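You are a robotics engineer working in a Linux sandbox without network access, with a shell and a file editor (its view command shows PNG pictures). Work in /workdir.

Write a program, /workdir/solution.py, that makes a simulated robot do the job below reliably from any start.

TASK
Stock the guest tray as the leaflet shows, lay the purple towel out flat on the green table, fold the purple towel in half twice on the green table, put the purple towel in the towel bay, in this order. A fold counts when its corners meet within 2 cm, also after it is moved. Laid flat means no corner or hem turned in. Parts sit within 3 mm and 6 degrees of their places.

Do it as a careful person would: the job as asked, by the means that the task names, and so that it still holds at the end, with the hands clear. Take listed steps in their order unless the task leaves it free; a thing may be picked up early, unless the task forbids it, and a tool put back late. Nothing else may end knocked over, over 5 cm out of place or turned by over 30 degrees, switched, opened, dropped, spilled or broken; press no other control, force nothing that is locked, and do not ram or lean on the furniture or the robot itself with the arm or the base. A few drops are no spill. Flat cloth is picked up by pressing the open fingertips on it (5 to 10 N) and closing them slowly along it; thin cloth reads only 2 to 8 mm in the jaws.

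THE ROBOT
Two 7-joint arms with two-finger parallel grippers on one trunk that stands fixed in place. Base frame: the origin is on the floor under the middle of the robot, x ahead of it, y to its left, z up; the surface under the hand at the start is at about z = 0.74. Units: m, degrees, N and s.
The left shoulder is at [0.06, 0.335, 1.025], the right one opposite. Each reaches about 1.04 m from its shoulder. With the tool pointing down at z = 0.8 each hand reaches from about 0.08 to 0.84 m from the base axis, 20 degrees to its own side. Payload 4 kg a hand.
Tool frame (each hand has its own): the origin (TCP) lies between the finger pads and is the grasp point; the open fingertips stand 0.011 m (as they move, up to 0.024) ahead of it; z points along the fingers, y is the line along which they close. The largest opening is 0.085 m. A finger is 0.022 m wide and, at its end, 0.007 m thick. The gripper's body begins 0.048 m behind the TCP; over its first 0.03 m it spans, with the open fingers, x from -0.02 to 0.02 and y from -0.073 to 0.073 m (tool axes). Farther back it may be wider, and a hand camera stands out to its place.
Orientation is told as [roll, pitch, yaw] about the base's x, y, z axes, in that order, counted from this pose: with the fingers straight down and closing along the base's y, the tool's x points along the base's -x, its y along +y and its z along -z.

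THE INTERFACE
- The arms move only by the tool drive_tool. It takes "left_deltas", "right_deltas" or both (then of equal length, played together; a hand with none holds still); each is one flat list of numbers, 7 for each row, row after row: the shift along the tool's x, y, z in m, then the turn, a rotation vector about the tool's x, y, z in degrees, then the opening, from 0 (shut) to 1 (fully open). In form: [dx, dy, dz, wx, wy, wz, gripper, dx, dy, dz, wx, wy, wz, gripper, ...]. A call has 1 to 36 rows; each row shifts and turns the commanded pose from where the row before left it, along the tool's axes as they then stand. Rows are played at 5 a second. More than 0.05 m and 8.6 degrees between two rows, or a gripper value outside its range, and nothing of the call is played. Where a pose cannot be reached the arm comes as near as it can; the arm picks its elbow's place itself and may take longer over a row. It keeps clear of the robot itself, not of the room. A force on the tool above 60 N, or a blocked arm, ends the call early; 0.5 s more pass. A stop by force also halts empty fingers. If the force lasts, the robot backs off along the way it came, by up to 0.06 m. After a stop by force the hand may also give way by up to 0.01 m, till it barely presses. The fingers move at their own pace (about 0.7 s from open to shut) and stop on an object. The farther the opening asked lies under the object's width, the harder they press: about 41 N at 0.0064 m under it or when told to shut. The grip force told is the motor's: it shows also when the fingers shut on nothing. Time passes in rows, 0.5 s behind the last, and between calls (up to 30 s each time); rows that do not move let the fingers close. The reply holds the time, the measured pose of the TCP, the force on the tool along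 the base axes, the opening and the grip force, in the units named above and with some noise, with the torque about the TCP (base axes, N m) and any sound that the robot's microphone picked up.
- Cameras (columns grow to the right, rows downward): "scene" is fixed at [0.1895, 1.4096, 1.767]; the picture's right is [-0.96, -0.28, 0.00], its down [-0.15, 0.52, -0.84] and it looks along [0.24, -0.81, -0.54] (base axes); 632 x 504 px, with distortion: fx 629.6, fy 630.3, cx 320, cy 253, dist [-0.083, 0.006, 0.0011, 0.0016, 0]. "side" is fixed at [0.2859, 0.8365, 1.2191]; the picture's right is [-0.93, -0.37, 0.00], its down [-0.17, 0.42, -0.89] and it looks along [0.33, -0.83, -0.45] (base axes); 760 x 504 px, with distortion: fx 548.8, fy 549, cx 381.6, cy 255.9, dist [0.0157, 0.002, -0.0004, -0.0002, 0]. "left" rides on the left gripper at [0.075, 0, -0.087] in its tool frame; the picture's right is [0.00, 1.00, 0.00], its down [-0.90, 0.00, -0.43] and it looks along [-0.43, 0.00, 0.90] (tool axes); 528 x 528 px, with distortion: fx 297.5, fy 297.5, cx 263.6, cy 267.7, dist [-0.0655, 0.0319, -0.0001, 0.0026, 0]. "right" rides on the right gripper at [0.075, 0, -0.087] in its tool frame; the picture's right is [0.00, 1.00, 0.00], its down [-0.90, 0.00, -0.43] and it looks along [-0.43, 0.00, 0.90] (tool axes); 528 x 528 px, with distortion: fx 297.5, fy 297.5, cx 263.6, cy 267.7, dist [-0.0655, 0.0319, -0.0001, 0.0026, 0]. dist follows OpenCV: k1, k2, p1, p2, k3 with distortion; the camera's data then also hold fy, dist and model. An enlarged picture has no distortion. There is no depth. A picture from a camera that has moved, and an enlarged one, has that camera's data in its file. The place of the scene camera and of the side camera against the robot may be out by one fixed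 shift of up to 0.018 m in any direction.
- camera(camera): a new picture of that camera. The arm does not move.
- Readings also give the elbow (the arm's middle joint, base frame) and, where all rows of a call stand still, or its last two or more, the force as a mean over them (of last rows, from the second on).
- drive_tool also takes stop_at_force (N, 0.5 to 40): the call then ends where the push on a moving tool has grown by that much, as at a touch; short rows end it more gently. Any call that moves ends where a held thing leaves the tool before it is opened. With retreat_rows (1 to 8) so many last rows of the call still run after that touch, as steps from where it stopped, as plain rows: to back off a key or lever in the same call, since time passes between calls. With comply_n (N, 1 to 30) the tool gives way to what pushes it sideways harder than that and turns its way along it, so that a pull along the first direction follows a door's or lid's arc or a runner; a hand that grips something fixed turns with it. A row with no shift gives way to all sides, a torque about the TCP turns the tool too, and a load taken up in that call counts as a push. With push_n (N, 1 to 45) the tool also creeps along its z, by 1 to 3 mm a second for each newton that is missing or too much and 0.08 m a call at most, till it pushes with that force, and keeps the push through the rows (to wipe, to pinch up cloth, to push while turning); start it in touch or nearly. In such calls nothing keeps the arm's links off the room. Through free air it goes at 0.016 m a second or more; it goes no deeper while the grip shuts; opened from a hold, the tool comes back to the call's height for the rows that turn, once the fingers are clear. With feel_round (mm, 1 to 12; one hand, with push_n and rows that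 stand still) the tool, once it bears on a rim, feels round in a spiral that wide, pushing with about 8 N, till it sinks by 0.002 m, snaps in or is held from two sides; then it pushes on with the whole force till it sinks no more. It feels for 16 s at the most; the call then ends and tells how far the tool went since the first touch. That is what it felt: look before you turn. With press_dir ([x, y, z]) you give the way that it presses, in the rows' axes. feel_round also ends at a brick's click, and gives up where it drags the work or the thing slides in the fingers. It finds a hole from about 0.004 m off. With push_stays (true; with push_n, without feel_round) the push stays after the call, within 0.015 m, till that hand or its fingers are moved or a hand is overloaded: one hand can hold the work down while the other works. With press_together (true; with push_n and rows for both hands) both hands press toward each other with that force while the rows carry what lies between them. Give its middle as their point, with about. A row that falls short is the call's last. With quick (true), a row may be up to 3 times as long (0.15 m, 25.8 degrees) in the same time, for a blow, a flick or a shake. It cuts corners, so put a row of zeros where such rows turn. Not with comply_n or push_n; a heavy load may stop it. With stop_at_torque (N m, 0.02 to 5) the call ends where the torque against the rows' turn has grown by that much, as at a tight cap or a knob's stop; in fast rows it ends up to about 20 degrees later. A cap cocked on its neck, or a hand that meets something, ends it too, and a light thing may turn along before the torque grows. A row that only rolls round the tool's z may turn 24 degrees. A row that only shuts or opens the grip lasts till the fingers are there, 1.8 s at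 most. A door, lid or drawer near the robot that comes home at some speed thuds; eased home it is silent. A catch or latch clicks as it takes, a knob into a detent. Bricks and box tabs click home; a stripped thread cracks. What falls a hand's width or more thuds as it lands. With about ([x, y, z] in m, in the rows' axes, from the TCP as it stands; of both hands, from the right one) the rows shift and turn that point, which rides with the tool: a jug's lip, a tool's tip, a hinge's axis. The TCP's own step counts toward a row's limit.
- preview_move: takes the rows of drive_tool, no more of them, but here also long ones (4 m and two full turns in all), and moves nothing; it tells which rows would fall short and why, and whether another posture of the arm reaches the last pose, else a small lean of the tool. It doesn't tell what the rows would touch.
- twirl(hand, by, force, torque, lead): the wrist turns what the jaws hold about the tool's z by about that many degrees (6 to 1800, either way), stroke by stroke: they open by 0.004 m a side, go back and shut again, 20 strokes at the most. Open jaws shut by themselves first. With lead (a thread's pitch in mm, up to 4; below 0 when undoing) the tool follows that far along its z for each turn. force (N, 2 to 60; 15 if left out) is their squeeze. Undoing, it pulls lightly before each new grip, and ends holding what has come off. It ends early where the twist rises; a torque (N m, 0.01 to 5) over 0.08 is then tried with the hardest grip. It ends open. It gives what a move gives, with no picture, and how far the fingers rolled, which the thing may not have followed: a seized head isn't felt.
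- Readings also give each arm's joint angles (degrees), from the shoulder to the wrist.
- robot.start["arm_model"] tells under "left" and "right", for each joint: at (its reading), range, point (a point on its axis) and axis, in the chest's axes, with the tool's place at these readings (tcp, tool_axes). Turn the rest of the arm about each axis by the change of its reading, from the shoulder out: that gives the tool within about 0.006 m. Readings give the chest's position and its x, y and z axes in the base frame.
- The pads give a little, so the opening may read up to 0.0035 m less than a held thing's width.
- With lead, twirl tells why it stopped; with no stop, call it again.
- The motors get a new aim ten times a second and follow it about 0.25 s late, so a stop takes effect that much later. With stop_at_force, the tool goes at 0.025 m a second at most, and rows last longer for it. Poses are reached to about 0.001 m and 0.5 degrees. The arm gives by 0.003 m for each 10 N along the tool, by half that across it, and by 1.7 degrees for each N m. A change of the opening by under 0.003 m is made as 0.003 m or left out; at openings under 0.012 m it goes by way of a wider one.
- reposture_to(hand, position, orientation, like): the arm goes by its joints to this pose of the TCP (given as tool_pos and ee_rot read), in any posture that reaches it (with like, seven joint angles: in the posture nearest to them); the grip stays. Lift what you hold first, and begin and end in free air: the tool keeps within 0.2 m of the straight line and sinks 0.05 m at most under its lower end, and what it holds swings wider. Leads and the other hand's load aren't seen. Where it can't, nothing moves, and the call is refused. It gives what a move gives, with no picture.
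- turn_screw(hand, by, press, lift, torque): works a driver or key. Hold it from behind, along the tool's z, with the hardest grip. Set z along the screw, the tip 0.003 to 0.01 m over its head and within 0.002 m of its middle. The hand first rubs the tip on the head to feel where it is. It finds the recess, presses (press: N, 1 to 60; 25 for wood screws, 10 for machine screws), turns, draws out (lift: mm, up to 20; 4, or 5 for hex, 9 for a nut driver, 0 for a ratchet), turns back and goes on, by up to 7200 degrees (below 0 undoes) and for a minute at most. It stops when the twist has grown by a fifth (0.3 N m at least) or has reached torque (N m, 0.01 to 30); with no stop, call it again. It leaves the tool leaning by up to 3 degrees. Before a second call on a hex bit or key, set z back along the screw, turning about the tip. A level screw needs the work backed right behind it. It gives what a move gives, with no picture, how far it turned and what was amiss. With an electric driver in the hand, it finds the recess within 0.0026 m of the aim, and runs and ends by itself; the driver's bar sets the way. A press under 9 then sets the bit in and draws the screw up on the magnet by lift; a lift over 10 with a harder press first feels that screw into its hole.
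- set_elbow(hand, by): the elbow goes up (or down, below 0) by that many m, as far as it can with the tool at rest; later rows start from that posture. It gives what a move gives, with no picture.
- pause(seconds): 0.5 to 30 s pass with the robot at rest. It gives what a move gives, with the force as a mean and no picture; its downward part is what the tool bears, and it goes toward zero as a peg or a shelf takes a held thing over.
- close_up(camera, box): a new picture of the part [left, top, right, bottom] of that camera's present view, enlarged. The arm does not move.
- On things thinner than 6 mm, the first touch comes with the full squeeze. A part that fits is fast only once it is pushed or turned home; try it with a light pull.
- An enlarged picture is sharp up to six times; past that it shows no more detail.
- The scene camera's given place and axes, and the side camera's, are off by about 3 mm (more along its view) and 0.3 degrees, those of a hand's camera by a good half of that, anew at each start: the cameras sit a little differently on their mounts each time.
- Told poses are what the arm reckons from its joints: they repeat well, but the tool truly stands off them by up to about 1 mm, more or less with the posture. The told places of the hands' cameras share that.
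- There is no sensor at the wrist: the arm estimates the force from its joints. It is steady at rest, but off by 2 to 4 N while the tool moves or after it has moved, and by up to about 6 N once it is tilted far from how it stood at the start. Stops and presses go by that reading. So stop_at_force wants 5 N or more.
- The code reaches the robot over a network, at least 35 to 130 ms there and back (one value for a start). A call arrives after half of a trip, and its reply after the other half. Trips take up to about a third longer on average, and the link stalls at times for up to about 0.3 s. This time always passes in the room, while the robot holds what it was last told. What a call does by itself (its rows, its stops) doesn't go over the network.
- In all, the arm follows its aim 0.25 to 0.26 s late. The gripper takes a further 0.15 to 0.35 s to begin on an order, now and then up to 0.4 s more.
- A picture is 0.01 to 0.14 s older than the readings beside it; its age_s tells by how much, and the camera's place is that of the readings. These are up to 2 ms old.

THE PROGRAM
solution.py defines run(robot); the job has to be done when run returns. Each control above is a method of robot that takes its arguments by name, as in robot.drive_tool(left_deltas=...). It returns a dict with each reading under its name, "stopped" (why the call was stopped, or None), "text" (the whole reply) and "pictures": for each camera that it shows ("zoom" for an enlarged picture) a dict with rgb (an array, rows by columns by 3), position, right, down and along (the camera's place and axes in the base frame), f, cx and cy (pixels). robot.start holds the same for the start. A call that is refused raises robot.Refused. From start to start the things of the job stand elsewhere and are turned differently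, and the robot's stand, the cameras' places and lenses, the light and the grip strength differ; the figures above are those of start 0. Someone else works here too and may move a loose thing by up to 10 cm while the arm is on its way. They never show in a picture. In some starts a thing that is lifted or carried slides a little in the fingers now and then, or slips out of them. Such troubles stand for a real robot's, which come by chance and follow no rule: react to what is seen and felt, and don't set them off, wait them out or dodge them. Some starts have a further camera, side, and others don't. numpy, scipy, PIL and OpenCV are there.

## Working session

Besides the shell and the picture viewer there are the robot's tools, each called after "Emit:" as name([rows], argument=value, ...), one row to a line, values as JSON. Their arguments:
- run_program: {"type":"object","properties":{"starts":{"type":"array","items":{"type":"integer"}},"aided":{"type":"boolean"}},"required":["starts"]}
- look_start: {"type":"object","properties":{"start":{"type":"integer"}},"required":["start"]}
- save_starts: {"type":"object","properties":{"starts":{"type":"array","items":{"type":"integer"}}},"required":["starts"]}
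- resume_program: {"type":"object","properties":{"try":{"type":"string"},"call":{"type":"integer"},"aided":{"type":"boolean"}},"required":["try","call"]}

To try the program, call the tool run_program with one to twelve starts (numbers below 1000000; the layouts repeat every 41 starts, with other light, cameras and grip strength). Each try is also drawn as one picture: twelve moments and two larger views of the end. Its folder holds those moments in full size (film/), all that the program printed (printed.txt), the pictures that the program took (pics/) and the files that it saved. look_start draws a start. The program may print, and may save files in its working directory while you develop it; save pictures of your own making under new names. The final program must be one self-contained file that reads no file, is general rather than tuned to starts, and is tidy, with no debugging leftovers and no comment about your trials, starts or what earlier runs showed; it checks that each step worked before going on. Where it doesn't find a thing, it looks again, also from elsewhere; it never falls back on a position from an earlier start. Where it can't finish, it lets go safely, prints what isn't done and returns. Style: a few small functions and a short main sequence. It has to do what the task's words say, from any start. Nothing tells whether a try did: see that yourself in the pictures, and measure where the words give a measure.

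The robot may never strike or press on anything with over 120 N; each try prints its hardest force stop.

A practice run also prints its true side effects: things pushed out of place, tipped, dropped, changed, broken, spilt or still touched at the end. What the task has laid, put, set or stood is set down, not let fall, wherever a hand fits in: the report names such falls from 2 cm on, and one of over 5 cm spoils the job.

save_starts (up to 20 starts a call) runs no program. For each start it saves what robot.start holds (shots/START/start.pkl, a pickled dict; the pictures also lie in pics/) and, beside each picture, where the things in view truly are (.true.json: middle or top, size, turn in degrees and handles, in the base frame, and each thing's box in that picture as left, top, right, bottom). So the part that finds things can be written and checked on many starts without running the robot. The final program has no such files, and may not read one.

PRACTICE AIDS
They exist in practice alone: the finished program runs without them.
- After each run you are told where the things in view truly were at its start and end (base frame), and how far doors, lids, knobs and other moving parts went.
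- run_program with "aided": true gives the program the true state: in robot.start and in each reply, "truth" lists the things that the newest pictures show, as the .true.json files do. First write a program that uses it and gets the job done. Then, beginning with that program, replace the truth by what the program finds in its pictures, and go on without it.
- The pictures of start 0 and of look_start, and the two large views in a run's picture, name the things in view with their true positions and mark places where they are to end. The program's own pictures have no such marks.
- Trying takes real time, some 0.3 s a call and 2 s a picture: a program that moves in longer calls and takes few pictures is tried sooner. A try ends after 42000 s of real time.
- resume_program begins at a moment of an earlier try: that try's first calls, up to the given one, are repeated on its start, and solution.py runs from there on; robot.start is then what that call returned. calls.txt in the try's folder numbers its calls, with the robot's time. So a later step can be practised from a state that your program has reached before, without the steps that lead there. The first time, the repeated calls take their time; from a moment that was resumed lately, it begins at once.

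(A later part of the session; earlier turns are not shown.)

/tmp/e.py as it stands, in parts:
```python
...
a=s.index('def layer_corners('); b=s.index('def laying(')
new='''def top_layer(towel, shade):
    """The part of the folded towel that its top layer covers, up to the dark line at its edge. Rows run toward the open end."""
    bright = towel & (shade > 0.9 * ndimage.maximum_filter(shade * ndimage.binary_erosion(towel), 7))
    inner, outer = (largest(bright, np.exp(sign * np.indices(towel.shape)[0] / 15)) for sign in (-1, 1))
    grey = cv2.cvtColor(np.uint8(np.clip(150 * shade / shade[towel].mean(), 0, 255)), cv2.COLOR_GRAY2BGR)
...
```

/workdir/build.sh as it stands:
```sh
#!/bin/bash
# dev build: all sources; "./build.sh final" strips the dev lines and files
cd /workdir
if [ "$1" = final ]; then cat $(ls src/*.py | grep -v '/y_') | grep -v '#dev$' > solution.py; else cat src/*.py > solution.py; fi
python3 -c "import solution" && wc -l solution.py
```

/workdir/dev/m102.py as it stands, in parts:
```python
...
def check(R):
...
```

```bash
cd /workdir; cut -c1-230 runs/104_start1338/log.txt; cat runs/104_start1338/printed.txt; cat dev/m102.py | head -40
```

```text
[14 387 497] update tray 0.79 [ 500.  -533.   739.6] yaw -31.7 tilt 0.0
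[14 387 500] update board 0.82 [412.5 253.9 740.6] yaw 89.7 tilt 0.0
[14 387 501] leaflet 0.91 [808. -64. 740.] yaw -86.0 tilt 0.0
[14 387 549] update cup 0.58 [ 518.1 -386.5  837.8] yaw 3.1 tilt 178.7
[14 387 623] update lid 0.45 [ 359.7 -644.4  767.6] yaw -106.0 tilt 62.7
[14 387 623] update toothbrush box 0.77 [ 635.2 -450.6  745.5] yaw 149.5 tilt 0.3
[14 387 624] update toothbrush box 0.82 [ 590.1 -417.   745.2] yaw 148.0 tilt 1.5
[14 387 727] update soap dish 0.52 [ 782.5 -819.4  768.1] yaw 3.7 tilt 80.4
[14 387 729] update soap 0.87 [ 487.  -452.1  769. ] yaw 148.0 tilt 12.9
[14 387 731] update shampoo 0.7 [528.1 192.7 749.8] yaw 0.6 tilt 0.5
[14 387 731] update body wash 0.8 [458.  195.6 749.1] yaw 2.4 tilt 2.0
[14 387 731] soap False [ 487.  -452.1  769. ] yaw 148.0 tilt 12.9
[14 387 732] relay soap right 1.94 [488.  72. 740.] yaw 165.0 tilt 0.0 grip [ 0.   0.  33.1] yaw -90.0 tilt 180.0
[16 420 759] close soap [[0.94, 0.94]] [ 487.9 -452.5  769.4] yaw 149.0 tilt 14.3
[16 420 759]   level 0.82 [ 484.3 -451.6  763.6] yaw 144.7 tilt 0.0 TRUE err [-1.7 -1.6 -7.4] yaw 149.0 tilt 13 z 0.783
[19 427 765] grip soap 0.062 0.0651 32.4 [-0.2  0.9 -0.3] r[-0.3 -0.2 -0.2] [-11.4, 37.3, 6.5, 106.4, -6.2, 36.4, 80.1]
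[21 434 776] in hand soap 0.47 [-2.9  0.8  0. ] r[-0.  0.  0.] | slid 0.55 [-5.4  0.5 -1.9] r[ -0.  -12.4  -0. ]
[21 434 776]    exp TRUE err [-0.  -0.6 -7. ] yaw 165.0 tilt 13 z 0.781 fit [ 0.  -3.6 -7. ] y slid [-0.3 -3.4 -5.4] y
[23 438 781] set down -0.6 [-1.0, -2.8, 0.8]
[24 440 783] seat soap 2.62 grip [ 0.   0.  33.1] yaw 90.0 tilt 180.0
[27 446 790] close soap [[0.97, 0.97]] [483.3  80.  738.5] yaw 165.0 tilt 5.2
[27 446 790]   level 0.97 [483.1  78.6 740. ] yaw 165.0 tilt 0.0 TRUE err [ 0.1  1.6 -0. ] yaw 165.0 tilt 0 z 0.752
[30 452 795] grip soap 0.062 0.0619 20.3 [-0.1 -0.1 -0.7] r[ 0.2 -0.2  0.3] [64.0, 58.4, 40.7, 75.3, -39.7, 60.2, -122.8]
[32 460 805] in hand soap 0.94 [-0.2  0.3  0. ] r[-0.2  0.1  0.1] | slid 0.95 [-1.2  0.3  0.9] r[-0.2 -2.8  0.1]
[32 460 805]    exp TRUE err [1.1 1.  0.3] yaw 149.0 tilt 0 z 0.81 fit [1.  1.3 0.3] yaw  slid [ 1.2  1.7 -0.7] y
[32 460 805] tray 0.94 [ 500.9 -533.3  740.4] yaw -31.8 tilt 0.0 moved [9, -3]
[34 461 808] in hand soap 0.95 [0.  0.2 0. ] r[-0.1  0.   0. ] | slid 0.95 [-1.2  0.1  1. ] r[-0.2 -3.6 -0. ]
[34 461 808]    exp TRUE err [ 1.1  1.1 -0.2] yaw 149.0 tilt 0 z 0.799 fit [ 1.   1.2 -0.2] y slid [ 1.2  1.5 -1.2] y
[34 461 808] tray 0.94 [ 501.1 -533.4  740.3] yaw -31.8 tilt 0.0 moved [1, -3]
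[37 466 814] lowered soap 0.1 [-0.3  0.1 -0.1] r[-0.3  0.3 -0.2] [-0.6, -1.4, 1.6] [12.8, 43.3, 43.3, 107.2, -40.7, 46.2, -69.0]
[42 470 819] check seated/free 0.94 0.93
[42 470 819] check soap 0.94 [-1, -6, -2] 0.0 TRUE err [ 0.6 -0.2 -0.2] yaw 149.0 tilt 0 z 0.776
[45 480 828] end
import sys,numpy as np
sys.path.insert(0,'/workdir')
import solution as S
# tray(x,y,yaw), cup, lid, shampoo(yaw), wash(yaw), dish(yaw), soap(yaw), box(yaw), box(yaw), bay, towel middle, corners
R={1341:((461,-354,20),(357,-248),(357,-249),(452,-287,21),(509,-266,19),(384,-311,20),(384,-312,-160),(480,-197,-160),(424,-216,-160),(485,-420),(486,-437),[(447,-536,759),(445,-531,765),(442,-534,748),(445,-536,753)]),
1317:((642,-515,14),(549,-400),(549,-400),(638,-447,15),(698,-432,14),(569,-465,14),(569,-465,-166),(677,-360,-166),(618,-375,-166),(659,-582),(653,-582),[(610,-677,759),(609,-673,765),(613,-684,748),(612,-680,754)]),
1318:((563,-445,-89),(698,-382),(697,-381),(631,-458,-89),(630,-521,-89),(629,-387,-89),(629,-387,-89),(707,-515,-89),(706,-456,-89),(493,-446),(485,-447),[(419,-536,753),(424,-531,765),(421,-525,748),(431,-537,751)]),
1319:((641,-508,-83),(767,-430),(767,-431),(708,-514,-84),(716,-575,-84),(699,-442,97),(700,-443,-83),(791,-561,-83),(784,-502,-83),(572,-517),(568,-514),[(504,-601,759),(510,-602,765),(505,-600,748),(506,-601,754)]),
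1320:((615,-453,-64),(710,-338),(710,-339),(682,-436,-64),(709,-492,-61),(649,-372,-64),(648,-372,-64),(774,-455,-64),(748,-402,-64),(553,-484),(550,-483),[(509,-581,759),(510,-583,767),(509,-577,748),(513,-586,753)]),
1321:((661,-552,-48),(719,-415),(718,-416),(719,-518,-47),(761,-564,-48),(670,-464,132),(671,-465,-48),(773,-465,-48),(814,-510,132),(609,-599),(606,-603),[(611,-715,757),(607,-708,766),(605,-710,748),(600,-710,754)]),
1322:((731,-587,29),(613,-499),(612,-498),(712,-522,31),(766,-493,30),(649,-558,-151),(650,-559,-151),(673,-457,-151),(726,-428,-151),(765,-648),(761,-649),[(733,-753,758),(728,-754,764),(729,-748,748),(734,-753,752)]),
1323:((508,-523,-51),(573,-390),(574,-390),(568,-492,-51),(606,-540,-52),(522,-437,129),(522,-436,-51),(663,-489,129),(625,-443,129),(453,-567),(450,-561),[(341,-561,755),(347,-559,768),(347,-559,748),(348,-548,753)]),
1324:((674,-571,-46),(727,-432),(727,-433),(731,-535,-45),(773,-579,-43),(682,-483,134),(680,-483,-46),(785,-480,-46),(826,-524,134),(624,-619),(625,-625),[(626,-738,755),(620,-729,765),(613,-730,748),(614,-730,754)]),
1325:((686,-428,78),(542,-460),(542,-460),(625,-400,78),(638,-341,78),(610,-471,-102),(610,-471,-102),(550,-387,-102),(570,-330,-102),(755,-443),(754,-442),[(806,-530,759),(809,-539,766),(806,-534,748),(812,-530,753)]),
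1326:((658,-420,-7),(613,-279),(613,-279),(680,-355,-7),(742,-363,-8),(609,-347,173),(609,-348,-7),(746,-287,173),(686,-280,173),(649,-489),(648,-489),[(563,-559,755),(570,-556,766),(567,-555,748),(561,-549,753)]),
1327:((745,-578,39),(612,-513),(613,-513),(714,-518,39),(763,-479,39),(658,-564,39),(659,-564,-142),(665,-460,-141),(711,-423,-141),(788,-633),(792,-639),[(769,-747,757),(776,-740,766),(767,-744,748),(776,-746,753)])}
def check(R):
  for s,(t,cup,lid,sh,bw,dish,soap,b1,b2,bay,mid,q) in R.items():
    a=np.radians(t[2]); M=np.array([[np.cos(a),-np.sin(a)],[np.sin(a),np.cos(a)]])
    at=lambda p:np.array(t[:2])+M@p
    d=lambda p,seat:np.linalg.norm(np.array(p[:2])-at(seat))
    off=[d(cup,S.CUP_HOLE),d(lid,S.CUP_HOLE),d(sh,S.BOTTLE_HOLES[0]),d(bw,S.BOTTLE_HOLES[1]),d(dish,S.DISH_RECESS),d(soap,S.DISH_RECESS)]+[min(d(b,x) for x in S.BOX_SLOTS) for b in (b1,b2)]
    yaw=[abs((p[2]-t[2]+180)%360-180) for p in (sh,bw)]+[abs((p[2]-t[2]+90)%180-90) for p in (dish,soap,b1,b2)]
    q=np.array(q,float); D=np.linalg.norm(q[:,None,:2]-q[None,:,:2],axis=-1).max(); D3=np.linalg.norm(q[:,None]-q[None],axis=-1).max()
    print(s,'parts off',np.round(off,1),'max yaw',max(yaw),'| corners plan %.0f, 3-D %.0f'%(D,D3),'| towel from bay %.0f'%np.linalg.norm(np.subtract(mid,bay)),'corner in bay',abs((q[:,:2]-bay)@M).max().round())
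if __name__=='__main__': check(R)
```

```bash
cd /workdir; ./build.sh final; grep -c 'note(\|VAR\|DEV' solution.py; awk 'length>130' solution.py | wc -l; cp solution.py final_105.py; rm -rf src_105; cp -r src src_105
```

```text
2099 solution.py
0
0
```

Emit:
run_program(starts=[1369,1370,1371,1372,1373,1374,1375,1376,1377,1378,1379,1380])

```text
start 1369: the program ran to its end; ended at 680 s after 366 calls; force stops 0; side effects: none; picture: runs/105_start1369/film.png
truly, at the start (base frame, m): guest tray middle [0.561, -0.307, 0.753], turned 77.0 degrees; green rinsing cup middle [0.555, 0.455, 0.784], turned -90.0 degrees; green cup lid middle [0.396, 0.496, 0.761], turned 105.0 degrees; shampoo bottle middle [0.635, 0.34, 0.79], turned -90.0 degrees; body wash bottle middle [0.565, 0.34, 0.79], turned -90.0 degrees; white soap dish middle [0.391, 0.381, 0.756], turned -46.0 degrees; yellow soap bar middle [0.485, 0.355, 0.759], turned -90.0 degrees; toothbrush box middle [0.64, 0.475, 0.827], turned -90.0 degrees; toothbrush box middle [0.64, 0.415, 0.827], turned -90.0 degrees; purple towel middle [0.622, 0.085, 0.754], its own corners [[0.759, 0.196, 0.743], [0.518, 0.264, 0.744], [0.497, -0.027, 0.743], [0.689, -0.095, 0.758]], 63% lying open; green table top [0.72, 0.05, 0.74], turned -90.0 degrees; towel bay top [0.629, -0.323, 0.745], turned 77.0 degrees; grey parts board middle [0.52, 0.4, 0.753], turned -90.0 degrees
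truly, at the end (base frame, m): guest tray middle [0.561, -0.307, 0.753], turned 77.0 degrees; green rinsing cup middle [0.416, -0.337, 0.791], turned -113.0 degrees; green cup lid middle [0.416, -0.336, 0.836], turned 90.0 degrees; shampoo bottle middle [0.501, -0.279, 0.788], turned 78.0 degrees; body wash bottle middle [0.513, -0.218, 0.788], turned 77.0 degrees; white soap dish middle [0.484, -0.348, 0.769], turned -103.0 degrees; yellow soap bar middle [0.484, -0.348, 0.776], turned -103.0 degrees; toothbrush box middle [0.44, -0.205, 0.825], turned -103.0 degrees; toothbrush box middle [0.425, -0.263, 0.825], turned -103.0 degrees; purple towel middle [0.626, -0.332, 0.76], its own corners [[0.533, -0.385, 0.759], [0.527, -0.378, 0.765], [0.533, -0.381, 0.748], [0.531, -0.383, 0.754]], 26% lying open; green table top [0.72, 0.05, 0.74], turned -90.0 degrees; towel bay top [0.629, -0.323, 0.745], turned 77.0 degrees; grey parts board middle [0.52, 0.4, 0.753], turned -90.0 degrees
truly, parts that move: brown carton left bottom flap turns from 90 (shut) to 0 (open) degrees: 0 at the start, 0 to 0 on the way, 0 at the end; brown carton front bottom flap turns from 90 (shut) to 0 (open) degrees: 0 at the start, 0 to 0 on the way, 0 at the end; brown carton back bottom flap turns from 90 (shut) to 0 (open) degrees: 0 at the start, 0 to 0 on the way, 0 at the end
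Trouble: stopped in row 9 (right hand): the held thing left the tool; the commanded pose is now the measured one
Trouble: stopped in row 5 (right hand): the held thing left the tool; the commanded pose is now the measured one

start 1370: the program ran to its end; ended at 702 s after 357 calls; force stops 0; side effects: none; picture: runs/105_start1370/film.png
truly, at the start (base frame, m): guest tray middle [0.616, -0.494, 0.753], turned -85.0 degrees; green rinsing cup middle [0.605, 0.265, 0.784], turned -89.0 degrees; green cup lid middle [0.515, 0.263, 0.761], turned -89.0 degrees; shampoo bottle middle [0.688, 0.152, 0.79], turned -89.0 degrees; body wash bottle middle [0.618, 0.151, 0.79], turned -89.0 degrees; white soap dish middle [0.422, 0.217, 0.756], turned 45.0 degrees; yellow soap bar middle [0.455, 0.11, 0.759], turned -96.0 degrees; toothbrush box middle [0.69, 0.287, 0.827], turned -89.0 degrees; toothbrush box middle [0.691, 0.227, 0.827], turned -89.0 degrees; purple towel middle [0.588, -0.148, 0.754], its own corners [[0.7, -0.011, 0.743], [0.449, 0.006, 0.744], [0.488, -0.283, 0.743], [0.691, -0.31, 0.758]], 63% lying open; green table top [0.77, -0.15, 0.74], turned -90.0 degrees; towel bay top [0.547, -0.5, 0.745], turned -85.0 degrees; grey parts board middle [0.571, 0.21, 0.753], turned -89.0 degrees
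truly, at the end (base frame, m): guest tray middle [0.616, -0.494, 0.753], turned -85.0 degrees; green rinsing cup middle [0.745, -0.422, 0.791], turned -131.0 degrees; green cup lid middle [0.745, -0.423, 0.836], turned -115.0 degrees; shampoo bottle middle [0.683, -0.503, 0.788], turned -86.0 degrees; body wash bottle middle [0.688, -0.565, 0.788], turned -85.0 degrees; white soap dish middle [0.677, -0.431, 0.769], turned -85.0 degrees; yellow soap bar middle [0.679, -0.431, 0.776], turned -86.0 degrees; toothbrush box middle [0.758, -0.494, 0.825], turned -86.0 degrees; toothbrush box middle [0.763, -0.554, 0.825], turned -86.0 degrees; purple towel middle [0.543, -0.503, 0.76], its own corners [[0.47, -0.582, 0.759], [0.471, -0.577, 0.766], [0.475, -0.585, 0.748], [0.467, -0.58, 0.753]], 25% lying open; green table top [0.77, -0.15, 0.74], turned -90.0 degrees; towel bay top [0.547, -0.5, 0.745], turned -85.0 degrees; grey parts board middle [0.571, 0.21, 0.753], turned -89.0 degrees
Trouble: stopped in row 7 (right hand): the held thing left the tool; the commanded pose is now the measured one
Trouble: stopped in row 21 (right hand): the held thing left the tool; the commanded pose is now the measured one

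start 1371: the program ran to its end; ended at 718 s after 337 calls; force stops 0; side effects: none; picture: runs/105_start1371/film.png
truly, at the start (base frame, m): guest tray middle [0.662, -0.374, 0.753], turned -19.0 degrees; green rinsing cup middle [0.62, 0.43, 0.784], turned -95.0 degrees; green cup lid middle [0.53, 0.438, 0.761], turned -95.0 degrees; shampoo bottle middle [0.689, 0.308, 0.79], turned -95.0 degrees; body wash bottle middle [0.464, 0.324, 0.79], turned 55.0 degrees; white soap dish middle [0.449, 0.475, 0.756], turned 178.0 degrees; yellow soap bar middle [0.541, 0.336, 0.759], turned -95.0 degrees; toothbrush box middle [0.706, 0.442, 0.827], turned -95.0 degrees; toothbrush box middle [0.701, 0.382, 0.827], turned -95.0 degrees; purple towel middle [0.591, 0.07, 0.754], its own corners [[0.755, 0.137, 0.743], [0.543, 0.272, 0.744], [0.439, -0.001, 0.743], [0.605, -0.121, 0.758]], 63% lying open; green table top [0.77, 0.05, 0.74], turned -90.0 degrees; towel bay top [0.64, -0.44, 0.745], turned -19.0 degrees; grey parts board middle [0.58, 0.378, 0.753], turned -95.0 degrees
truly, at the end (base frame, m): guest tray middle [0.662, -0.374, 0.753], turned -19.0 degrees; green rinsing cup middle [0.647, -0.226, 0.791], turned -97.0 degrees; green cup lid middle [0.647, -0.227, 0.836], turned -100.0 degrees; shampoo bottle middle [0.696, -0.316, 0.788], turned -19.0 degrees; body wash bottle middle [0.755, -0.335, 0.788], turned -19.0 degrees; white soap dish middle [0.629, -0.292, 0.769], turned 162.0 degrees; yellow soap bar middle [0.629, -0.293, 0.776], turned -19.0 degrees; toothbrush box middle [0.719, -0.243, 0.825], turned 161.0 degrees; toothbrush box middle [0.776, -0.262, 0.825], turned 161.0 degrees; purple towel middle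 [0.632, -0.437, 0.76], its own corners [[0.537, -0.48, 0.759], [0.54, -0.478, 0.766], [0.537, -0.483, 0.748], [0.536, -0.491, 0.753]], 27% lying open; green table top [0.77, 0.05, 0.74], turned -90.0 degrees; towel bay top [0.64, -0.44, 0.745], turned -19.0 degrees; grey parts board middle [0.58, 0.378, 0.753], turned -95.0 degrees

start 1372: the program ran to its end; ended at 614 s after 318 calls; force stops 0; side effects: none; picture: runs/105_start1372/film.png
truly, at the start (base frame, m): guest tray middle [0.534, -0.403, 0.753], turned -90.0 degrees; green rinsing cup middle [0.569, 0.312, 0.784], turned -100.0 degrees; green cup lid middle [0.48, 0.328, 0.761], turned -100.0 degrees; shampoo bottle middle [0.39, 0.343, 0.79], turned 48.0 degrees; body wash bottle middle [0.559, 0.197, 0.79], turned -100.0 degrees; white soap dish middle [0.357, 0.247, 0.754], turned -65.0 degrees; yellow soap bar middle [0.483, 0.226, 0.759], turned -100.0 degrees; toothbrush box middle [0.656, 0.318, 0.827], turned -100.0 degrees; toothbrush box middle [0.646, 0.259, 0.827], turned -100.0 degrees; purple towel middle [0.532, -0.053, 0.754], its own corners [[0.672, 0.054, 0.743], [0.433, 0.129, 0.744], [0.404, -0.162, 0.743], [0.595, -0.235, 0.758]], 63% lying open; green table top [0.72, -0.05, 0.74], turned -90.0 degrees; towel bay top [0.464, -0.403, 0.745], turned -90.0 degrees; grey parts board middle [0.525, 0.264, 0.753], turned -100.0 degrees; leaflet middle [0.865, -0.122, 0.873], turned -84.0 degrees
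truly, at the end (base frame, m): guest tray middle [0.534, -0.403, 0.753], turned -90.0 degrees; green rinsing cup middle [0.669, -0.342, 0.791], turned -161.0 degrees; green cup lid middle [0.668, -0.342, 0.836], turned -164.0 degrees; shampoo bottle middle [0.6, -0.417, 0.788], turned -89.0 degrees; body wash bottle middle [0.6, -0.479, 0.788], turned -90.0 degrees; white soap dish middle [0.6, -0.345, 0.769], turned -90.0 degrees; yellow soap bar middle [0.602, -0.346, 0.776], turned -90.0 degrees; toothbrush box middle [0.675, -0.475, 0.825], turned -90.0 degrees; toothbrush box middle [0.676, -0.416, 0.825], turned -90.0 degrees; purple towel middle [0.461, -0.405, 0.758], its own corners [[0.378, -0.472, 0.759], [0.378, -0.466, 0.765], [0.379, -0.471, 0.748], [0.379, -0.475, 0.753]], 26% lying open; green table top [0.72, -0.05, 0.74], turned -90.0 degrees; towel bay top [0.464, -0.403, 0.745], turned -90.0 degrees; grey parts board middle [0.525, 0.264, 0.753], turned -100.0 degrees
truly, parts that move: brown carton left bottom flap turns from 90 (shut) to 0 (open) degrees: 0 at the start, 0 to 0 on the way, 0 at the end; brown carton front bottom flap turns from 90 (shut) to 0 (open) degrees: 0 at the start, 0 to 0 on the way, 0 at the end; brown carton back bottom flap turns from 90 (shut) to 0 (open) degrees: 0 at the start, 0 to 0 on the way, 0 at the end; brown carton right bottom flap turns from 90 (shut) to 0 (open) degrees: -0 at the start, -0 to -0 on the way, -0 at the end

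start 1373: the program ran to its end; ended at 687 s after 330 calls; force stops 0; side effects: none; picture: runs/105_start1373/film.png
truly, at the start (base frame, m): guest tray middle [0.583, -0.528, 0.753], turned -41.0 degrees; green rinsing cup middle [0.57, 0.322, 0.784], turned -94.0 degrees; green cup lid middle [0.48, 0.329, 0.761], turned -94.0 degrees; shampoo bottle middle [0.641, 0.201, 0.79], turned -94.0 degrees; body wash bottle middle [0.407, 0.26, 0.79], turned 80.0 degrees; white soap dish middle [0.367, 0.346, 0.754], turned 115.0 degrees; yellow soap bar middle [0.369, 0.209, 0.758], turned 6.0 degrees; toothbrush box middle [0.656, 0.336, 0.827], turned -94.0 degrees; toothbrush box middle [0.652, 0.276, 0.827], turned -94.0 degrees; purple towel middle [0.548, -0.073, 0.754], its own corners [[0.697, 0.021, 0.743], [0.465, 0.117, 0.744], [0.411, -0.17, 0.743], [0.594, -0.26, 0.758]], 63% lying open; green table top [0.72, -0.1, 0.74], turned -90.0 degrees; towel bay top [0.537, -0.58, 0.745], turned -41.0 degrees; grey parts board middle [0.531, 0.27, 0.753], turned -94.0 degrees; leaflet middle [0.865, -0.008, 0.873], turned -106.0 degrees; dried plum tin middle [0.413, -0.29, 0.561], turned -90.0 degrees
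truly, at the end (base frame, m): guest tray middle [0.582, -0.529, 0.753], turned -41.0 degrees; green rinsing cup middle [0.623, -0.387, 0.791], turned -104.0 degrees; green cup lid middle [0.623, -0.387, 0.836], turned -105.0 degrees; shampoo bottle middle [0.635, -0.489, 0.788], turned -41.0 degrees; body wash bottle middle [0.683, -0.529, 0.788], turned -41.0 degrees; white soap dish middle [0.582, -0.442, 0.769], turned 139.0 degrees; yellow soap bar middle [0.581, -0.442, 0.776], turned -41.0 degrees; toothbrush box middle [0.729, -0.468, 0.825], turned 139.0 degrees; toothbrush box middle [0.683, -0.429, 0.825], turned -41.0 degrees; purple towel middle [0.534, -0.578, 0.758], its own corners [[0.426, -0.591, 0.757], [0.433, -0.59, 0.769], [0.428, -0.58, 0.748], [0.426, -0.592, 0.751]], 27% lying open; green table top [0.72, -0.1, 0.74], turned -90.0 degrees; towel bay top [0.536, -0.583, 0.745], turned -41.0 degrees; grey parts board middle [0.531, 0.27, 0.753], turned -94.0 degrees
truly, parts that move: brown carton left bottom flap turns from 90 (shut) to 0 (open) degrees: 0 at the start, 0 to 0 on the way, 0 at the end; brown carton front bottom flap turns from 90 (shut) to 0 (open) degrees: 0 at the start, 0 to 0 on the way, 0 at the end; brown carton back bottom flap turns from 90 (shut) to 0 (open) degrees: 0 at the start, 0 to 0 on the way, 0 at the end

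start 1374: the program ran to its end; ended at 644 s after 313 calls; force stops 0; side effects: none; picture: runs/105_start1374/film.png
truly, at the start (base frame, m): guest tray middle [0.656, -0.427, 0.753], turned -40.0 degrees; green rinsing cup middle [0.609, 0.399, 0.784], turned -94.0 degrees; green cup lid middle [0.519, 0.405, 0.761], turned -94.0 degrees; shampoo bottle middle [0.441, 0.27, 0.79], turned 14.0 degrees; body wash bottle middle [0.454, 0.411, 0.79], turned 168.0 degrees; white soap dish middle [0.404, 0.348, 0.754], turned 180.0 degrees; yellow soap bar middle [0.533, 0.304, 0.759], turned -94.0 degrees; toothbrush box middle [0.695, 0.414, 0.827], turned -94.0 degrees; toothbrush box middle [0.692, 0.354, 0.827], turned -94.0 degrees; purple towel middle [0.626, 0.025, 0.754], its own corners [[0.754, 0.147, 0.743], [0.508, 0.196, 0.744], [0.51, -0.095, 0.743], [0.707, -0.148, 0.758]], 63% lying open; green table top [0.77, 0.0, 0.74], turned -90.0 degrees; towel bay top [0.611, -0.48, 0.745], turned -40.0 degrees; grey parts board middle [0.571, 0.346, 0.753], turned -94.0 degrees
truly, at the end (base frame, m): guest tray middle [0.656, -0.427, 0.753], turned -40.0 degrees; green rinsing cup middle [0.695, -0.284, 0.791], turned -107.0 degrees; green cup lid middle [0.696, -0.284, 0.836], turned -100.0 degrees; shampoo bottle middle [0.708, -0.385, 0.788], turned -42.0 degrees; body wash bottle middle [0.756, -0.426, 0.788], turned -41.0 degrees; white soap dish middle [0.655, -0.339, 0.769], turned 140.0 degrees; yellow soap bar middle [0.655, -0.339, 0.776], turned -41.0 degrees; toothbrush box middle [0.756, -0.326, 0.825], turned -40.0 degrees; toothbrush box middle [0.802, -0.365, 0.825], turned 140.0 degrees; purple towel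 middle [0.603, -0.478, 0.758], its own corners [[0.616, -0.588, 0.759], [0.615, -0.58, 0.766], [0.614, -0.582, 0.748], [0.62, -0.589, 0.753]], 27% lying open; green table top [0.77, 0.0, 0.74], turned -90.0 degrees; towel bay top [0.61, -0.48, 0.745], turned -40.0 degrees; grey parts board middle [0.571, 0.346, 0.753], turned -94.0 degrees
truly, parts that move: brown carton left bottom flap turns from 90 (shut) to 0 (open) degrees: 0 at the start, 0 to 0 on the way, 0 at the end; brown carton front bottom flap turns from 90 (shut) to 0 (open) degrees: 0 at the start, 0 to 0 on the way, 0 at the end; brown carton right bottom flap turns from 90 (shut) to 0 (open) degrees: -0 at the start, -0 to -0 on the way, -0 at the end; brown carton back bottom flap turns from 90 (shut) to 0 (open) degrees: 0 at the start, 0 to 0 on the way, 0 at the end

start 1375: the program ran to its end; ended at 765 s after 374 calls; force stops 0; side effects: none; picture: runs/105_start1375/film.png
truly, at the start (base frame, m): guest tray middle [0.551, -0.539, 0.753], turned -63.0 degrees; green rinsing cup middle [0.513, 0.298, 0.784], turned -95.0 degrees; green cup lid middle [0.424, 0.306, 0.761], turned -95.0 degrees; shampoo bottle middle [0.359, 0.235, 0.79], turned 139.0 degrees; body wash bottle middle [0.513, 0.183, 0.79], turned -95.0 degrees; white soap dish middle [0.337, 0.149, 0.755], turned -58.0 degrees; yellow soap bar middle [0.435, 0.205, 0.759], turned -95.0 degrees; toothbrush box middle [0.6, 0.31, 0.827], turned -95.0 degrees; toothbrush box middle [0.594, 0.251, 0.827], turned -95.0 degrees; purple towel middle [0.511, -0.099, 0.754], its own corners [[0.647, 0.015, 0.743], [0.403, 0.078, 0.744], [0.388, -0.213, 0.743], [0.583, -0.277, 0.758]], 63% lying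 open; green table top [0.67, -0.1, 0.74], turned -90.0 degrees; towel bay top [0.489, -0.571, 0.745], turned -63.0 degrees; grey parts board middle [0.474, 0.247, 0.753], turned -95.0 degrees; leaflet middle [0.837, -0.031, 0.873], turned -101.0 degrees
truly, at the end (base frame, m): guest tray middle [0.551, -0.539, 0.753], turned -63.0 degrees; green rinsing cup middle [0.642, -0.423, 0.791], turned -108.0 degrees; green cup lid middle [0.643, -0.423, 0.836], turned -115.0 degrees; shampoo bottle middle [0.616, -0.522, 0.788], turned -64.0 degrees; body wash bottle middle [0.645, -0.577, 0.788], turned -63.0 degrees; white soap dish middle [0.583, -0.457, 0.769], turned -63.0 degrees; yellow soap bar middle [0.584, -0.457, 0.776], turned -63.0 degrees; toothbrush box middle [0.683, -0.485, 0.825], turned -62.0 degrees; toothbrush box middle [0.711, -0.538, 0.825], turned 117.0 degrees; purple towel middle [0.488, -0.571, 0.759], its own corners [[0.458, -0.676, 0.757], [0.454, -0.672, 0.765], [0.449, -0.668, 0.748], [0.457, -0.674, 0.752]], 27% lying open; green table top [0.67, -0.1, 0.74], turned -90.0 degrees; towel bay top [0.489, -0.571, 0.745], turned -63.0 degrees; grey parts board middle [0.474, 0.247, 0.753], turned -95.0 degrees
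Trouble: stopped in row 7 (left hand): the held thing left the tool; the commanded pose is now the measured one
Trouble: stopped in row 5 (right hand): the held thing left the tool; the commanded pose is now the measured one

start 1376: the program ran to its end; ended at 694 s after 324 calls; force stops 0; side effects: none; picture: runs/105_start1376/film.png
truly, at the start (base frame, m): guest tray middle [0.605, -0.348, 0.753], turned -34.0 degrees; green rinsing cup middle [0.607, 0.427, 0.784], turned -101.0 degrees; green cup lid middle [0.519, 0.444, 0.761], turned -101.0 degrees; shampoo bottle middle [0.664, 0.299, 0.79], turned -101.0 degrees; body wash bottle middle [0.595, 0.312, 0.79], turned -101.0 degrees; white soap dish middle [0.436, 0.336, 0.756], turned -126.0 degrees; yellow soap bar middle [0.416, 0.45, 0.758], turned 105.0 degrees; toothbrush box middle [0.694, 0.43, 0.827], turned -101.0 degrees; toothbrush box middle [0.683, 0.371, 0.827], turned -101.0 degrees; purple towel middle [0.578, 0.074, 0.754], its own corners [[0.721, 0.178, 0.743], [0.483, 0.259, 0.744], [0.447, -0.03, 0.743], [0.636, -0.108, 0.758]], 63% lying open; green table top [0.77, 0.05, 0.74], turned -90.0 degrees; towel bay top [0.566, -0.406, 0.745], turned -34.0 degrees; grey parts board middle [0.562, 0.379, 0.753], turned -101.0 degrees
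truly, at the end (base frame, m): guest tray middle [0.605, -0.348, 0.753], turned -34.0 degrees; green rinsing cup middle [0.629, -0.201, 0.791], turned -106.0 degrees; green cup lid middle [0.629, -0.202, 0.836], turned -107.0 degrees; shampoo bottle middle [0.653, -0.301, 0.788], turned -33.0 degrees; body wash bottle middle [0.704, -0.334, 0.788], turned -34.0 degrees; white soap dish middle [0.593, -0.26, 0.769], turned 146.0 degrees; yellow soap bar middle [0.593, -0.261, 0.776], turned 146.0 degrees; toothbrush box middle [0.694, -0.236, 0.825], turned -34.0 degrees; toothbrush box middle [0.743, -0.269, 0.825], turned 146.0 degrees; purple towel middle [0.556, -0.411, 0.758], its own corners [[0.446, -0.44, 0.755], [0.458, -0.434, 0.769], [0.455, -0.423, 0.748], [0.448, -0.428, 0.754]], 27% lying open; green table top [0.77, 0.05, 0.74], turned -90.0 degrees; towel bay top [0.566, -0.406, 0.745], turned -34.0 degrees; grey parts board middle [0.562, 0.379, 0.753], turned -101.0 degrees

start 1377: the program ran to its end; ended at 626 s after 329 calls; force stops 0; side effects: none; picture: runs/105_start1377/film.png
truly, at the start (base frame, m): guest tray middle [0.671, -0.319, 0.753], turned -96.0 degrees; green rinsing cup middle [0.656, 0.382, 0.784], turned -88.0 degrees; green cup lid middle [0.566, 0.379, 0.761], turned -88.0 degrees; shampoo bottle middle [0.74, 0.269, 0.79], turned -88.0 degrees; body wash bottle middle [0.67, 0.267, 0.79], turned -88.0 degrees; white soap dish middle [0.454, 0.365, 0.754], turned 130.0 degrees; yellow soap bar middle [0.487, 0.258, 0.759], turned 75.0 degrees; toothbrush box middle [0.741, 0.404, 0.827], turned -88.0 degrees; toothbrush box middle [0.743, 0.344, 0.827], turned -88.0 degrees; purple towel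 middle [0.626, 0.012, 0.754], its own corners [[0.787, 0.084, 0.743], [0.571, 0.213, 0.744], [0.476, -0.064, 0.743], [0.645, -0.179, 0.758]], 63% lying open; green table top [0.82, 0.0, 0.74], turned -90.0 degrees; towel bay top [0.601, -0.311, 0.745], turned -96.0 degrees
truly, at the end (base frame, m): guest tray middle [0.671, -0.319, 0.753], turned -96.0 degrees; green rinsing cup middle [0.812, -0.273, 0.791], turned -97.0 degrees; green cup lid middle [0.812, -0.272, 0.836], turned -98.0 degrees; shampoo bottle middle [0.734, -0.341, 0.788], turned -97.0 degrees; body wash bottle middle [0.728, -0.403, 0.788], turned -98.0 degrees; white soap dish middle [0.743, -0.268, 0.769], turned -96.0 degrees; yellow soap bar middle [0.743, -0.269, 0.776], turned 83.0 degrees; toothbrush box middle [0.81, -0.347, 0.825], turned -96.0 degrees; toothbrush box middle [0.803, -0.407, 0.825], turned -97.0 degrees; purple towel middle [0.601, -0.317, 0.758], its own corners [[0.51, -0.377, 0.759], [0.512, -0.375, 0.767], [0.51, -0.375, 0.748], [0.512, -0.376, 0.754]], 26% lying open; green table top [0.82, 0.0, 0.74], turned -90.0 degrees; towel bay top [0.601, -0.311, 0.745], turned -96.0 degrees; grey parts board middle [0.623, 0.326, 0.753], turned -88.0 degrees

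start 1378: the program ran to its end; ended at 630 s after 310 calls; force stops 0; side effects: none; picture: runs/105_start1378/film.png
truly, at the start (base frame, m): guest tray middle [0.48, -0.554, 0.753], turned -26.0 degrees; green rinsing cup middle [0.492, 0.217, 0.784], turned -94.0 degrees; green cup lid middle [0.402, 0.224, 0.761], turned -94.0 degrees; shampoo bottle middle [0.563, 0.096, 0.79], turned -94.0 degrees; body wash bottle middle [0.494, 0.102, 0.79], turned -94.0 degrees; white soap dish middle [0.322, 0.13, 0.756], turned -51.0 degrees; yellow soap bar middle [0.324, 0.252, 0.759], turned -52.0 degrees; toothbrush box middle [0.578, 0.231, 0.827], turned -94.0 degrees; toothbrush box middle [0.574, 0.171, 0.827], turned -94.0 degrees; purple towel middle [0.532, -0.125, 0.754], its own corners [[0.665, -0.008, 0.743], [0.42, 0.05, 0.744], [0.412, -0.242, 0.743], [0.607, -0.302, 0.758]], 62% lying open; green table top [0.67, -0.15, 0.74], turned -90.0 degrees; towel bay top [0.45, -0.617, 0.745], turned -26.0 degrees; grey parts board middle [0.453, 0.165, 0.753], turned -94.0 degrees
truly, at the end (base frame, m): guest tray middle [0.48, -0.554, 0.753], turned -26.0 degrees; green rinsing cup middle [0.483, -0.406, 0.791], turned -101.0 degrees; green cup lid middle [0.483, -0.407, 0.836], turned -116.0 degrees; shampoo bottle middle [0.522, -0.501, 0.788], turned -25.0 degrees; body wash bottle middle [0.578, -0.528, 0.788], turned -26.0 degrees; white soap dish middle [0.457, -0.469, 0.769], turned -26.0 degrees; yellow soap bar middle [0.456, -0.47, 0.776], turned -26.0 degrees; toothbrush box middle [0.553, -0.431, 0.825], turned -26.0 degrees; toothbrush box middle [0.607, -0.458, 0.825], turned -26.0 degrees; purple towel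 middle [0.443, -0.625, 0.76], its own corners [[0.338, -0.65, 0.757], [0.337, -0.651, 0.764], [0.342, -0.655, 0.748], [0.344, -0.662, 0.753]], 27% lying open; green table top [0.67, -0.15, 0.74], turned -90.0 degrees; towel bay top [0.45, -0.617, 0.745], turned -26.0 degrees; grey parts board middle [0.453, 0.165, 0.753], turned -94.0 degrees
Trouble: stopped in row 8 (right hand): the held thing left the tool; the commanded pose is now the measured one

start 1379: the program ran to its end; ended at 767 s after 354 calls; force stops 0; side effects: none; picture: runs/105_start1379/film.png
truly, at the start (base frame, m): guest tray middle [0.502, -0.534, 0.753], turned -32.0 degrees; green rinsing cup middle [0.453, 0.31, 0.784], turned -90.0 degrees; green cup lid middle [0.363, 0.311, 0.761], turned -90.0 degrees; shampoo bottle middle [0.532, 0.194, 0.79], turned -90.0 degrees; body wash bottle middle [0.462, 0.195, 0.79], turned -90.0 degrees; white soap dish middle [0.27, 0.297, 0.756], turned 31.0 degrees; yellow soap bar middle [0.301, 0.146, 0.758], turned -143.0 degrees; toothbrush box middle [0.538, 0.329, 0.827], turned -90.0 degrees; toothbrush box middle [0.538, 0.269, 0.827], turned -90.0 degrees; purple towel middle [0.475, -0.119, 0.754], its own corners [[0.584, 0.02, 0.743], [0.333, 0.032, 0.744], [0.378, -0.256, 0.743], [0.581, -0.279, 0.758]], 63% lying open; green table top [0.62, -0.1, 0.74], turned -90.0 degrees; towel bay top [0.465, -0.593, 0.745], turned -32.0 degrees; grey parts board middle [0.418, 0.255, 0.753], turned -90.0 degrees; leaflet middle [0.812, -0.065, 0.873], turned -86.0 degrees
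truly, at the end (base frame, m): guest tray middle [0.501, -0.534, 0.753], turned -31.0 degrees; green rinsing cup middle [0.519, -0.387, 0.791], turned -92.0 degrees; green cup lid middle [0.519, -0.387, 0.836], turned -90.0 degrees; shampoo bottle middle [0.548, -0.484, 0.788], turned -32.0 degrees; body wash bottle middle [0.601, -0.518, 0.788], turned -32.0 degrees; white soap dish middle [0.486, -0.447, 0.769], turned -31.0 degrees; yellow soap bar middle [0.486, -0.448, 0.776], turned 149.0 degrees; toothbrush box middle [0.585, -0.419, 0.825], turned -31.0 degrees; toothbrush box middle [0.637, -0.449, 0.825], turned 149.0 degrees; purple towel middle [0.461, -0.593, 0.761], its own corners [[0.357, -0.604, 0.758], [0.369, -0.61, 0.773], [0.356, -0.623, 0.748], [0.354, -0.619, 0.753]], 25% lying open; green table top [0.62, -0.1, 0.74], turned -90.0 degrees; towel bay top [0.465, -0.593, 0.745], turned -31.0 degrees; grey parts board middle [0.418, 0.255, 0.753], turned -90.0 degrees
Trouble: stopped in row 5 (right hand): the held thing left the tool; the commanded pose is now the measured one

start 1380: the program ran to its end; ended at 612 s after 316 calls; force stops 0; side effects: none; picture: runs/105_start1380/film.png
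truly, at the start (base frame, m): guest tray middle [0.469, -0.391, 0.753], turned -104.0 degrees; green rinsing cup middle [0.283, 0.397, 0.784], turned 32.0 degrees; green cup lid middle [0.365, 0.355, 0.761], turned -90.0 degrees; shampoo bottle middle [0.535, 0.24, 0.79], turned -90.0 degrees; body wash bottle middle [0.465, 0.24, 0.79], turned -90.0 degrees; white soap dish middle [0.278, 0.238, 0.756], turned -40.0 degrees; yellow soap bar middle [0.385, 0.255, 0.759], turned -90.0 degrees; toothbrush box middle [0.54, 0.375, 0.827], turned -90.0 degrees; toothbrush box middle [0.54, 0.315, 0.827], turned -90.0 degrees; purple towel middle [0.461, -0.05, 0.754], its own corners [[0.597, 0.065, 0.743], [0.353, 0.128, 0.744], [0.338, -0.164, 0.743], [0.533, -0.227, 0.758]], 63% lying open; green table top [0.62, -0.05, 0.74], turned -90.0 degrees; towel bay top [0.401, -0.374, 0.745], turned -104.0 degrees; leaflet middle [0.798, -0.14, 0.873], turned -85.0 degrees; grey parts board middle [0.42, 0.3, 0.753], turned -90.0 degrees
truly, at the end (base frame, m): guest tray middle [0.468, -0.39, 0.753], turned -104.0 degrees; green rinsing cup middle [0.614, -0.363, 0.791], turned 33.0 degrees; green cup lid middle [0.614, -0.362, 0.836], turned -97.0 degrees; shampoo bottle middle [0.529, -0.419, 0.788], turned -104.0 degrees; body wash bottle middle [0.514, -0.48, 0.788], turned -105.0 degrees; white soap dish middle [0.547, -0.35, 0.769], turned 76.0 degrees; yellow soap bar middle [0.547, -0.35, 0.776], turned -104.0 degrees; toothbrush box middle [0.59, -0.494, 0.825], turned -103.0 degrees; toothbrush box middle [0.604, -0.437, 0.825], turned -104.0 degrees; purple towel middle [0.395, -0.373, 0.758], its own corners [[0.304, -0.438, 0.748], [0.302, -0.435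, 0.757], [0.306, -0.403, 0.748], [0.305, -0.425, 0.749]], 29% lying open; green table top [0.62, -0.05, 0.74], turned -90.0 degrees; towel bay top [0.401, -0.374, 0.745], turned -104.0 degrees; grey parts board middle [0.42, 0.3, 0.753], turned -90.0 degrees
```

```bash
cd /workdir/dev; cat > m105.py <<'EOF'
from m102 import check
R={1369:((561,-307,77),(416,-337),(416,-336),(501,-279,78),(513,-218,77),(484,-348,-103),(484,-348,-103),(440,-205,-103),(425,-263,-103),(629,-323),(626,-332),[(533,-385,759),(527,-378,765),(533,-381,748),(531,-383,754)]),
1370:((616,-494,-85),(745,-422),(745,-423),(683,-503,-86),(688,-565,-85),(677,-431,-85),(679,-431,-86),(758,-494,-86),(763,-554,-86),(547,-500),(543,-503),[(470,-582,759),(471,-577,766),(475,-585,748),(467,-580,753)]),
1371:((662,-374,-19),(647,-226),(647,-227),(696,-316,-19),(755,-335,-19),(629,-292,162),(629,-293,-19),(719,-243,161),(776,-262,161),(640,-440),(632,-437),[(537,-480,759),(540,-478,766),(537,-483,748),(536,-491,753)]),
1372:((534,-403,-90),(669,-342),(668,-342),(600,-417,-89),(600,-479,-90),(600,-345,-90),(602,-346,-90),(675,-475,-90),(676,-416,-90),(464,-403),(461,-405),[(378,-472,759),(378,-466,765),(379,-471,748),(379,-475,753)]),
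1373:((582,-529,-41),(623,-387),(623,-387),(635,-489,-41),(683,-529,-41),(582,-442,139),(581,-442,-41),(729,-468,139),(683,-429,-41),(536,-583),(534,-578),[(426,-591,757),(433,-590,769),(428,-580,748),(426,-592,751)]),
1374:((656,-427,-40),(695,-284),(696,-284),(708,-385,-42),(756,-426,-41),(655,-339,140),(655,-339,-41),(756,-326,-40),(802,-365,140),(610,-480),(603,-478),[(616,-588,759),(615,-580,766),(614,-582,748),(620,-589,753)]),
1375:((551,-539,-63),(642,-423),(643,-423),(616,-522,-64),(645,-577,-63),(583,-457,-63),(584,-457,-63),(683,-485,-62),(711,-538,117),(489,-571),(488,-571),[(458,-676,757),(454,-672,765),(449,-668,748),(457,-674,752)]),
1376:((605,-348,-34),(629,-201),(629,-202),(653,-301,-33),(704,-334,-34),(593,-260,146),(593,-261,146),(694,-236,-34),(743,-269,146),(566,-406),(556,-411),[(446,-440,755),(458,-434,769),(455,-423,748),(448,-428,754)]),
1377:((671,-319,-96),(812,-273),(812,-272),(734,-341,-97),(728,-403,-98),(743,-268,-96),(743,-269,83),(810,-347,-96),(803,-407,-97),(601,-311),(601,-317),[(510,-377,759),(512,-375,767),(510,-375,748),(512,-376,754)]),
1378:((480,-554,-26),(483,-406),(483,-407),(522,-501,-25),(578,-528,-26),(457,-469,-26),(456,-470,-26),(553,-431,-26),(607,-458,-26),(450,-617),(443,-625),[(338,-650,757),(337,-651,764),(342,-655,748),(344,-662,753)]),
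1379:((501,-534,-31),(519,-387),(519,-387),(548,-484,-32),(601,-518,-32),(486,-447,-31),(486,-448,149),(585,-419,-31),(637,-449,149),(465,-593),(461,-593),[(357,-604,758),(369,-610,773),(356,-623,748),(354,-619,753)]),
1380:((468,-390,-104),(614,-363),(614,-362),(529,-419,-104),(514,-480,-105),(547,-350,76),(547,-350,-104),(590,-494,-103),(604,-437,-104),(401,-374),(395,-373),[(304,-438,748),(302,-435,757),(306,-403,748),(305,-425,749)])}
check(R)
EOF
python3 m105.py; cd ..; ls runs/105_start1380/pics/*.png | tail -18 | tr '\n' ' '; tail -28 runs/105_start1380/calls.txt | tr '\n' ';'; echo;  ls runs/105_start1379/pics/*.png | tail -16 | tr '\n' ' '
```

```text
1369 parts off [0.5 1.2 1.3 0.8 0.8 0.8 1.2 0.5] max yaw 1 | corners plan 9, 3-D 18 | towel from bay 9 corner in bay 87.0
1370 parts off [1.5 2.5 0.8 1.1 0.6 2.4 0.7 1. ] max yaw 1 | corners plan 9, 3-D 20 | towel from bay 5 corner in bay 87.0
1371 parts off [0.4 0.9 0.7 1.4 0.8 0.5 0.9 1.2] max yaw 1 | corners plan 14, 3-D 19 | towel from bay 9 corner in bay 84.0
1372 parts off [1.  1.4 0.  0.  0.  2.2 1.  1. ] max yaw 1 | corners plan 9, 3-D 18 | towel from bay 4 corner in bay 86.0
1373 parts off [1.  1.  1.1 0.3 1.  1.  1.2 1.4] max yaw 0 | corners plan 12, 3-D 24 | towel from bay 5 corner in bay 83.0
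1374 parts off [0.4 0.8 1.2 1.  1.  1.  0.5 0.7] max yaw 2 | corners plan 10, 3-D 18 | towel from bay 7 corner in bay 79.0
1375 parts off [1.3 0.5 0.5 0.7 0.6 0.6 0.2 1. ] max yaw 1 | corners plan 12, 3-D 18 | towel from bay 1 corner in bay 80.0
1376 parts off [0.4 0.6 0.5 2.  1.2 0.8 1.  1.9] max yaw 1 | corners plan 19, 3-D 24 | towel from bay 11 corner in bay 95.0
1377 parts off [1.6 0.6 1.7 1.7 0.4 0.8 1.6 2.3] max yaw 2 | corners plan 3, 3-D 19 | towel from bay 6 corner in bay 84.0
1378 parts off [0.7 1.6 0.5 0.8 0.3 1.1 0.6 0.1] max yaw 1 | corners plan 13, 3-D 17 | towel from bay 11 corner in bay 87.0
1379 parts off [1.7 1.7 1.2 1.7 0.9 0.8 0.8 1.2] max yaw 1 | corners plan 19, 3-D 31 | towel from bay 4 corner in bay 87.0
1380 parts off [0.5 0.5 0.7 0.5 1.  1.  1.7 1.5] max yaw 1 | corners plan 35, 3-D 35 | towel from bay 6 corner in bay 86.0
runs/105_start1380/pics/300_left.png runs/105_start1380/pics/301_right.png runs/105_start1380/pics/310_left.png runs/105_start1380/pics/311_right.png runs/105_start1380/pics/313_right.png runs/105_start1380/pics/320_left.png runs/105_start1380/pics/321_right.png runs/105_start1380/pics/323_left.png runs/105_start1380/pics/324_right.png runs/105_start1380/pics/327_right.png runs/105_start1380/pics/334_right.png runs/105_start1380/pics/336_left.png runs/105_start1380/pics/337_right.png runs/105_start1380/pics/339_left.png runs/105_start1380/pics/340_right.png runs/105_start1380/pics/343_right.png runs/105_start1380/pics/352_right.png runs/105_start1380/pics/354_right.png 289 548.1 s drive_tool;290 551.9 s drive_tool;291 555.8 s drive_tool;292 559.8 s drive_tool;293 565.8 s drive_tool;294 565.8 s camera;295 569.2 s drive_tool;296 569.2 s camera;297 569.3 s camera;298 571.3 s drive_tool;299 571.3 s camera;300 571.4 s camera;301 574.8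 s drive_tool;302 578.0 s drive_tool;303 578.0 s camera;304 579.2 s drive_tool;305 583.5 s drive_tool;306 586.4 s drive_tool;307 589.6 s drive_tool;308 593.5 s drive_tool;309 597.2 s drive_tool;310 603.6 s drive_tool;311 603.6 s camera;312 607.6 s drive_tool;313 607.6 s camera;314 608.4 s drive_tool;315 609.5 s drive_tool;316 611.9 s drive_tool;
runs/105_start1379/pics/351_left.png runs/105_start1379/pics/352_right.png runs/105_start1379/pics/354_right.png runs/105_start1379/pics/360_left.png runs/105_start1379/pics/361_right.png runs/105_start1379/pics/363_left.png runs/105_start1379/pics/364_right.png runs/105_start1379/pics/367_right.png runs/105_start1379/pics/374_right.png runs/105_start1379/pics/376_left.png runs/105_start1379/pics/377_right.png runs/105_start1379/pics/379_left.png runs/105_start1379/pics/380_right.png runs/105_start1379/pics/383_right.png runs/105_start1379/pics/392_right.png runs/105_start1379/pics/394_right.png 
```

```bash
cd /workdir; cat > dev/tw.py <<'EOF'
import sys,glob,cv2,numpy as np
rows=[]
for r in sys.argv[1:]:
    fs=sorted(glob.glob(f'/workdir/runs/{r}/pics/*_right.png'))[-4:]
    out=[]
    for f in fs:
        c=cv2.imread(f)[:440]; cv2.putText(c,r[-4:]+' '+f[-13:-10],(5,430),0,0.8,(255,255,255),2); out.append(c)
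    rows.append(np.hstack(out))
cv2.imwrite('/workdir/view/a.png',np.vstack(rows))
EOF
python3 dev/tw.py 105_start1380 105_start1379 105_start1376 105_start1377
```

```text
(no output)
```

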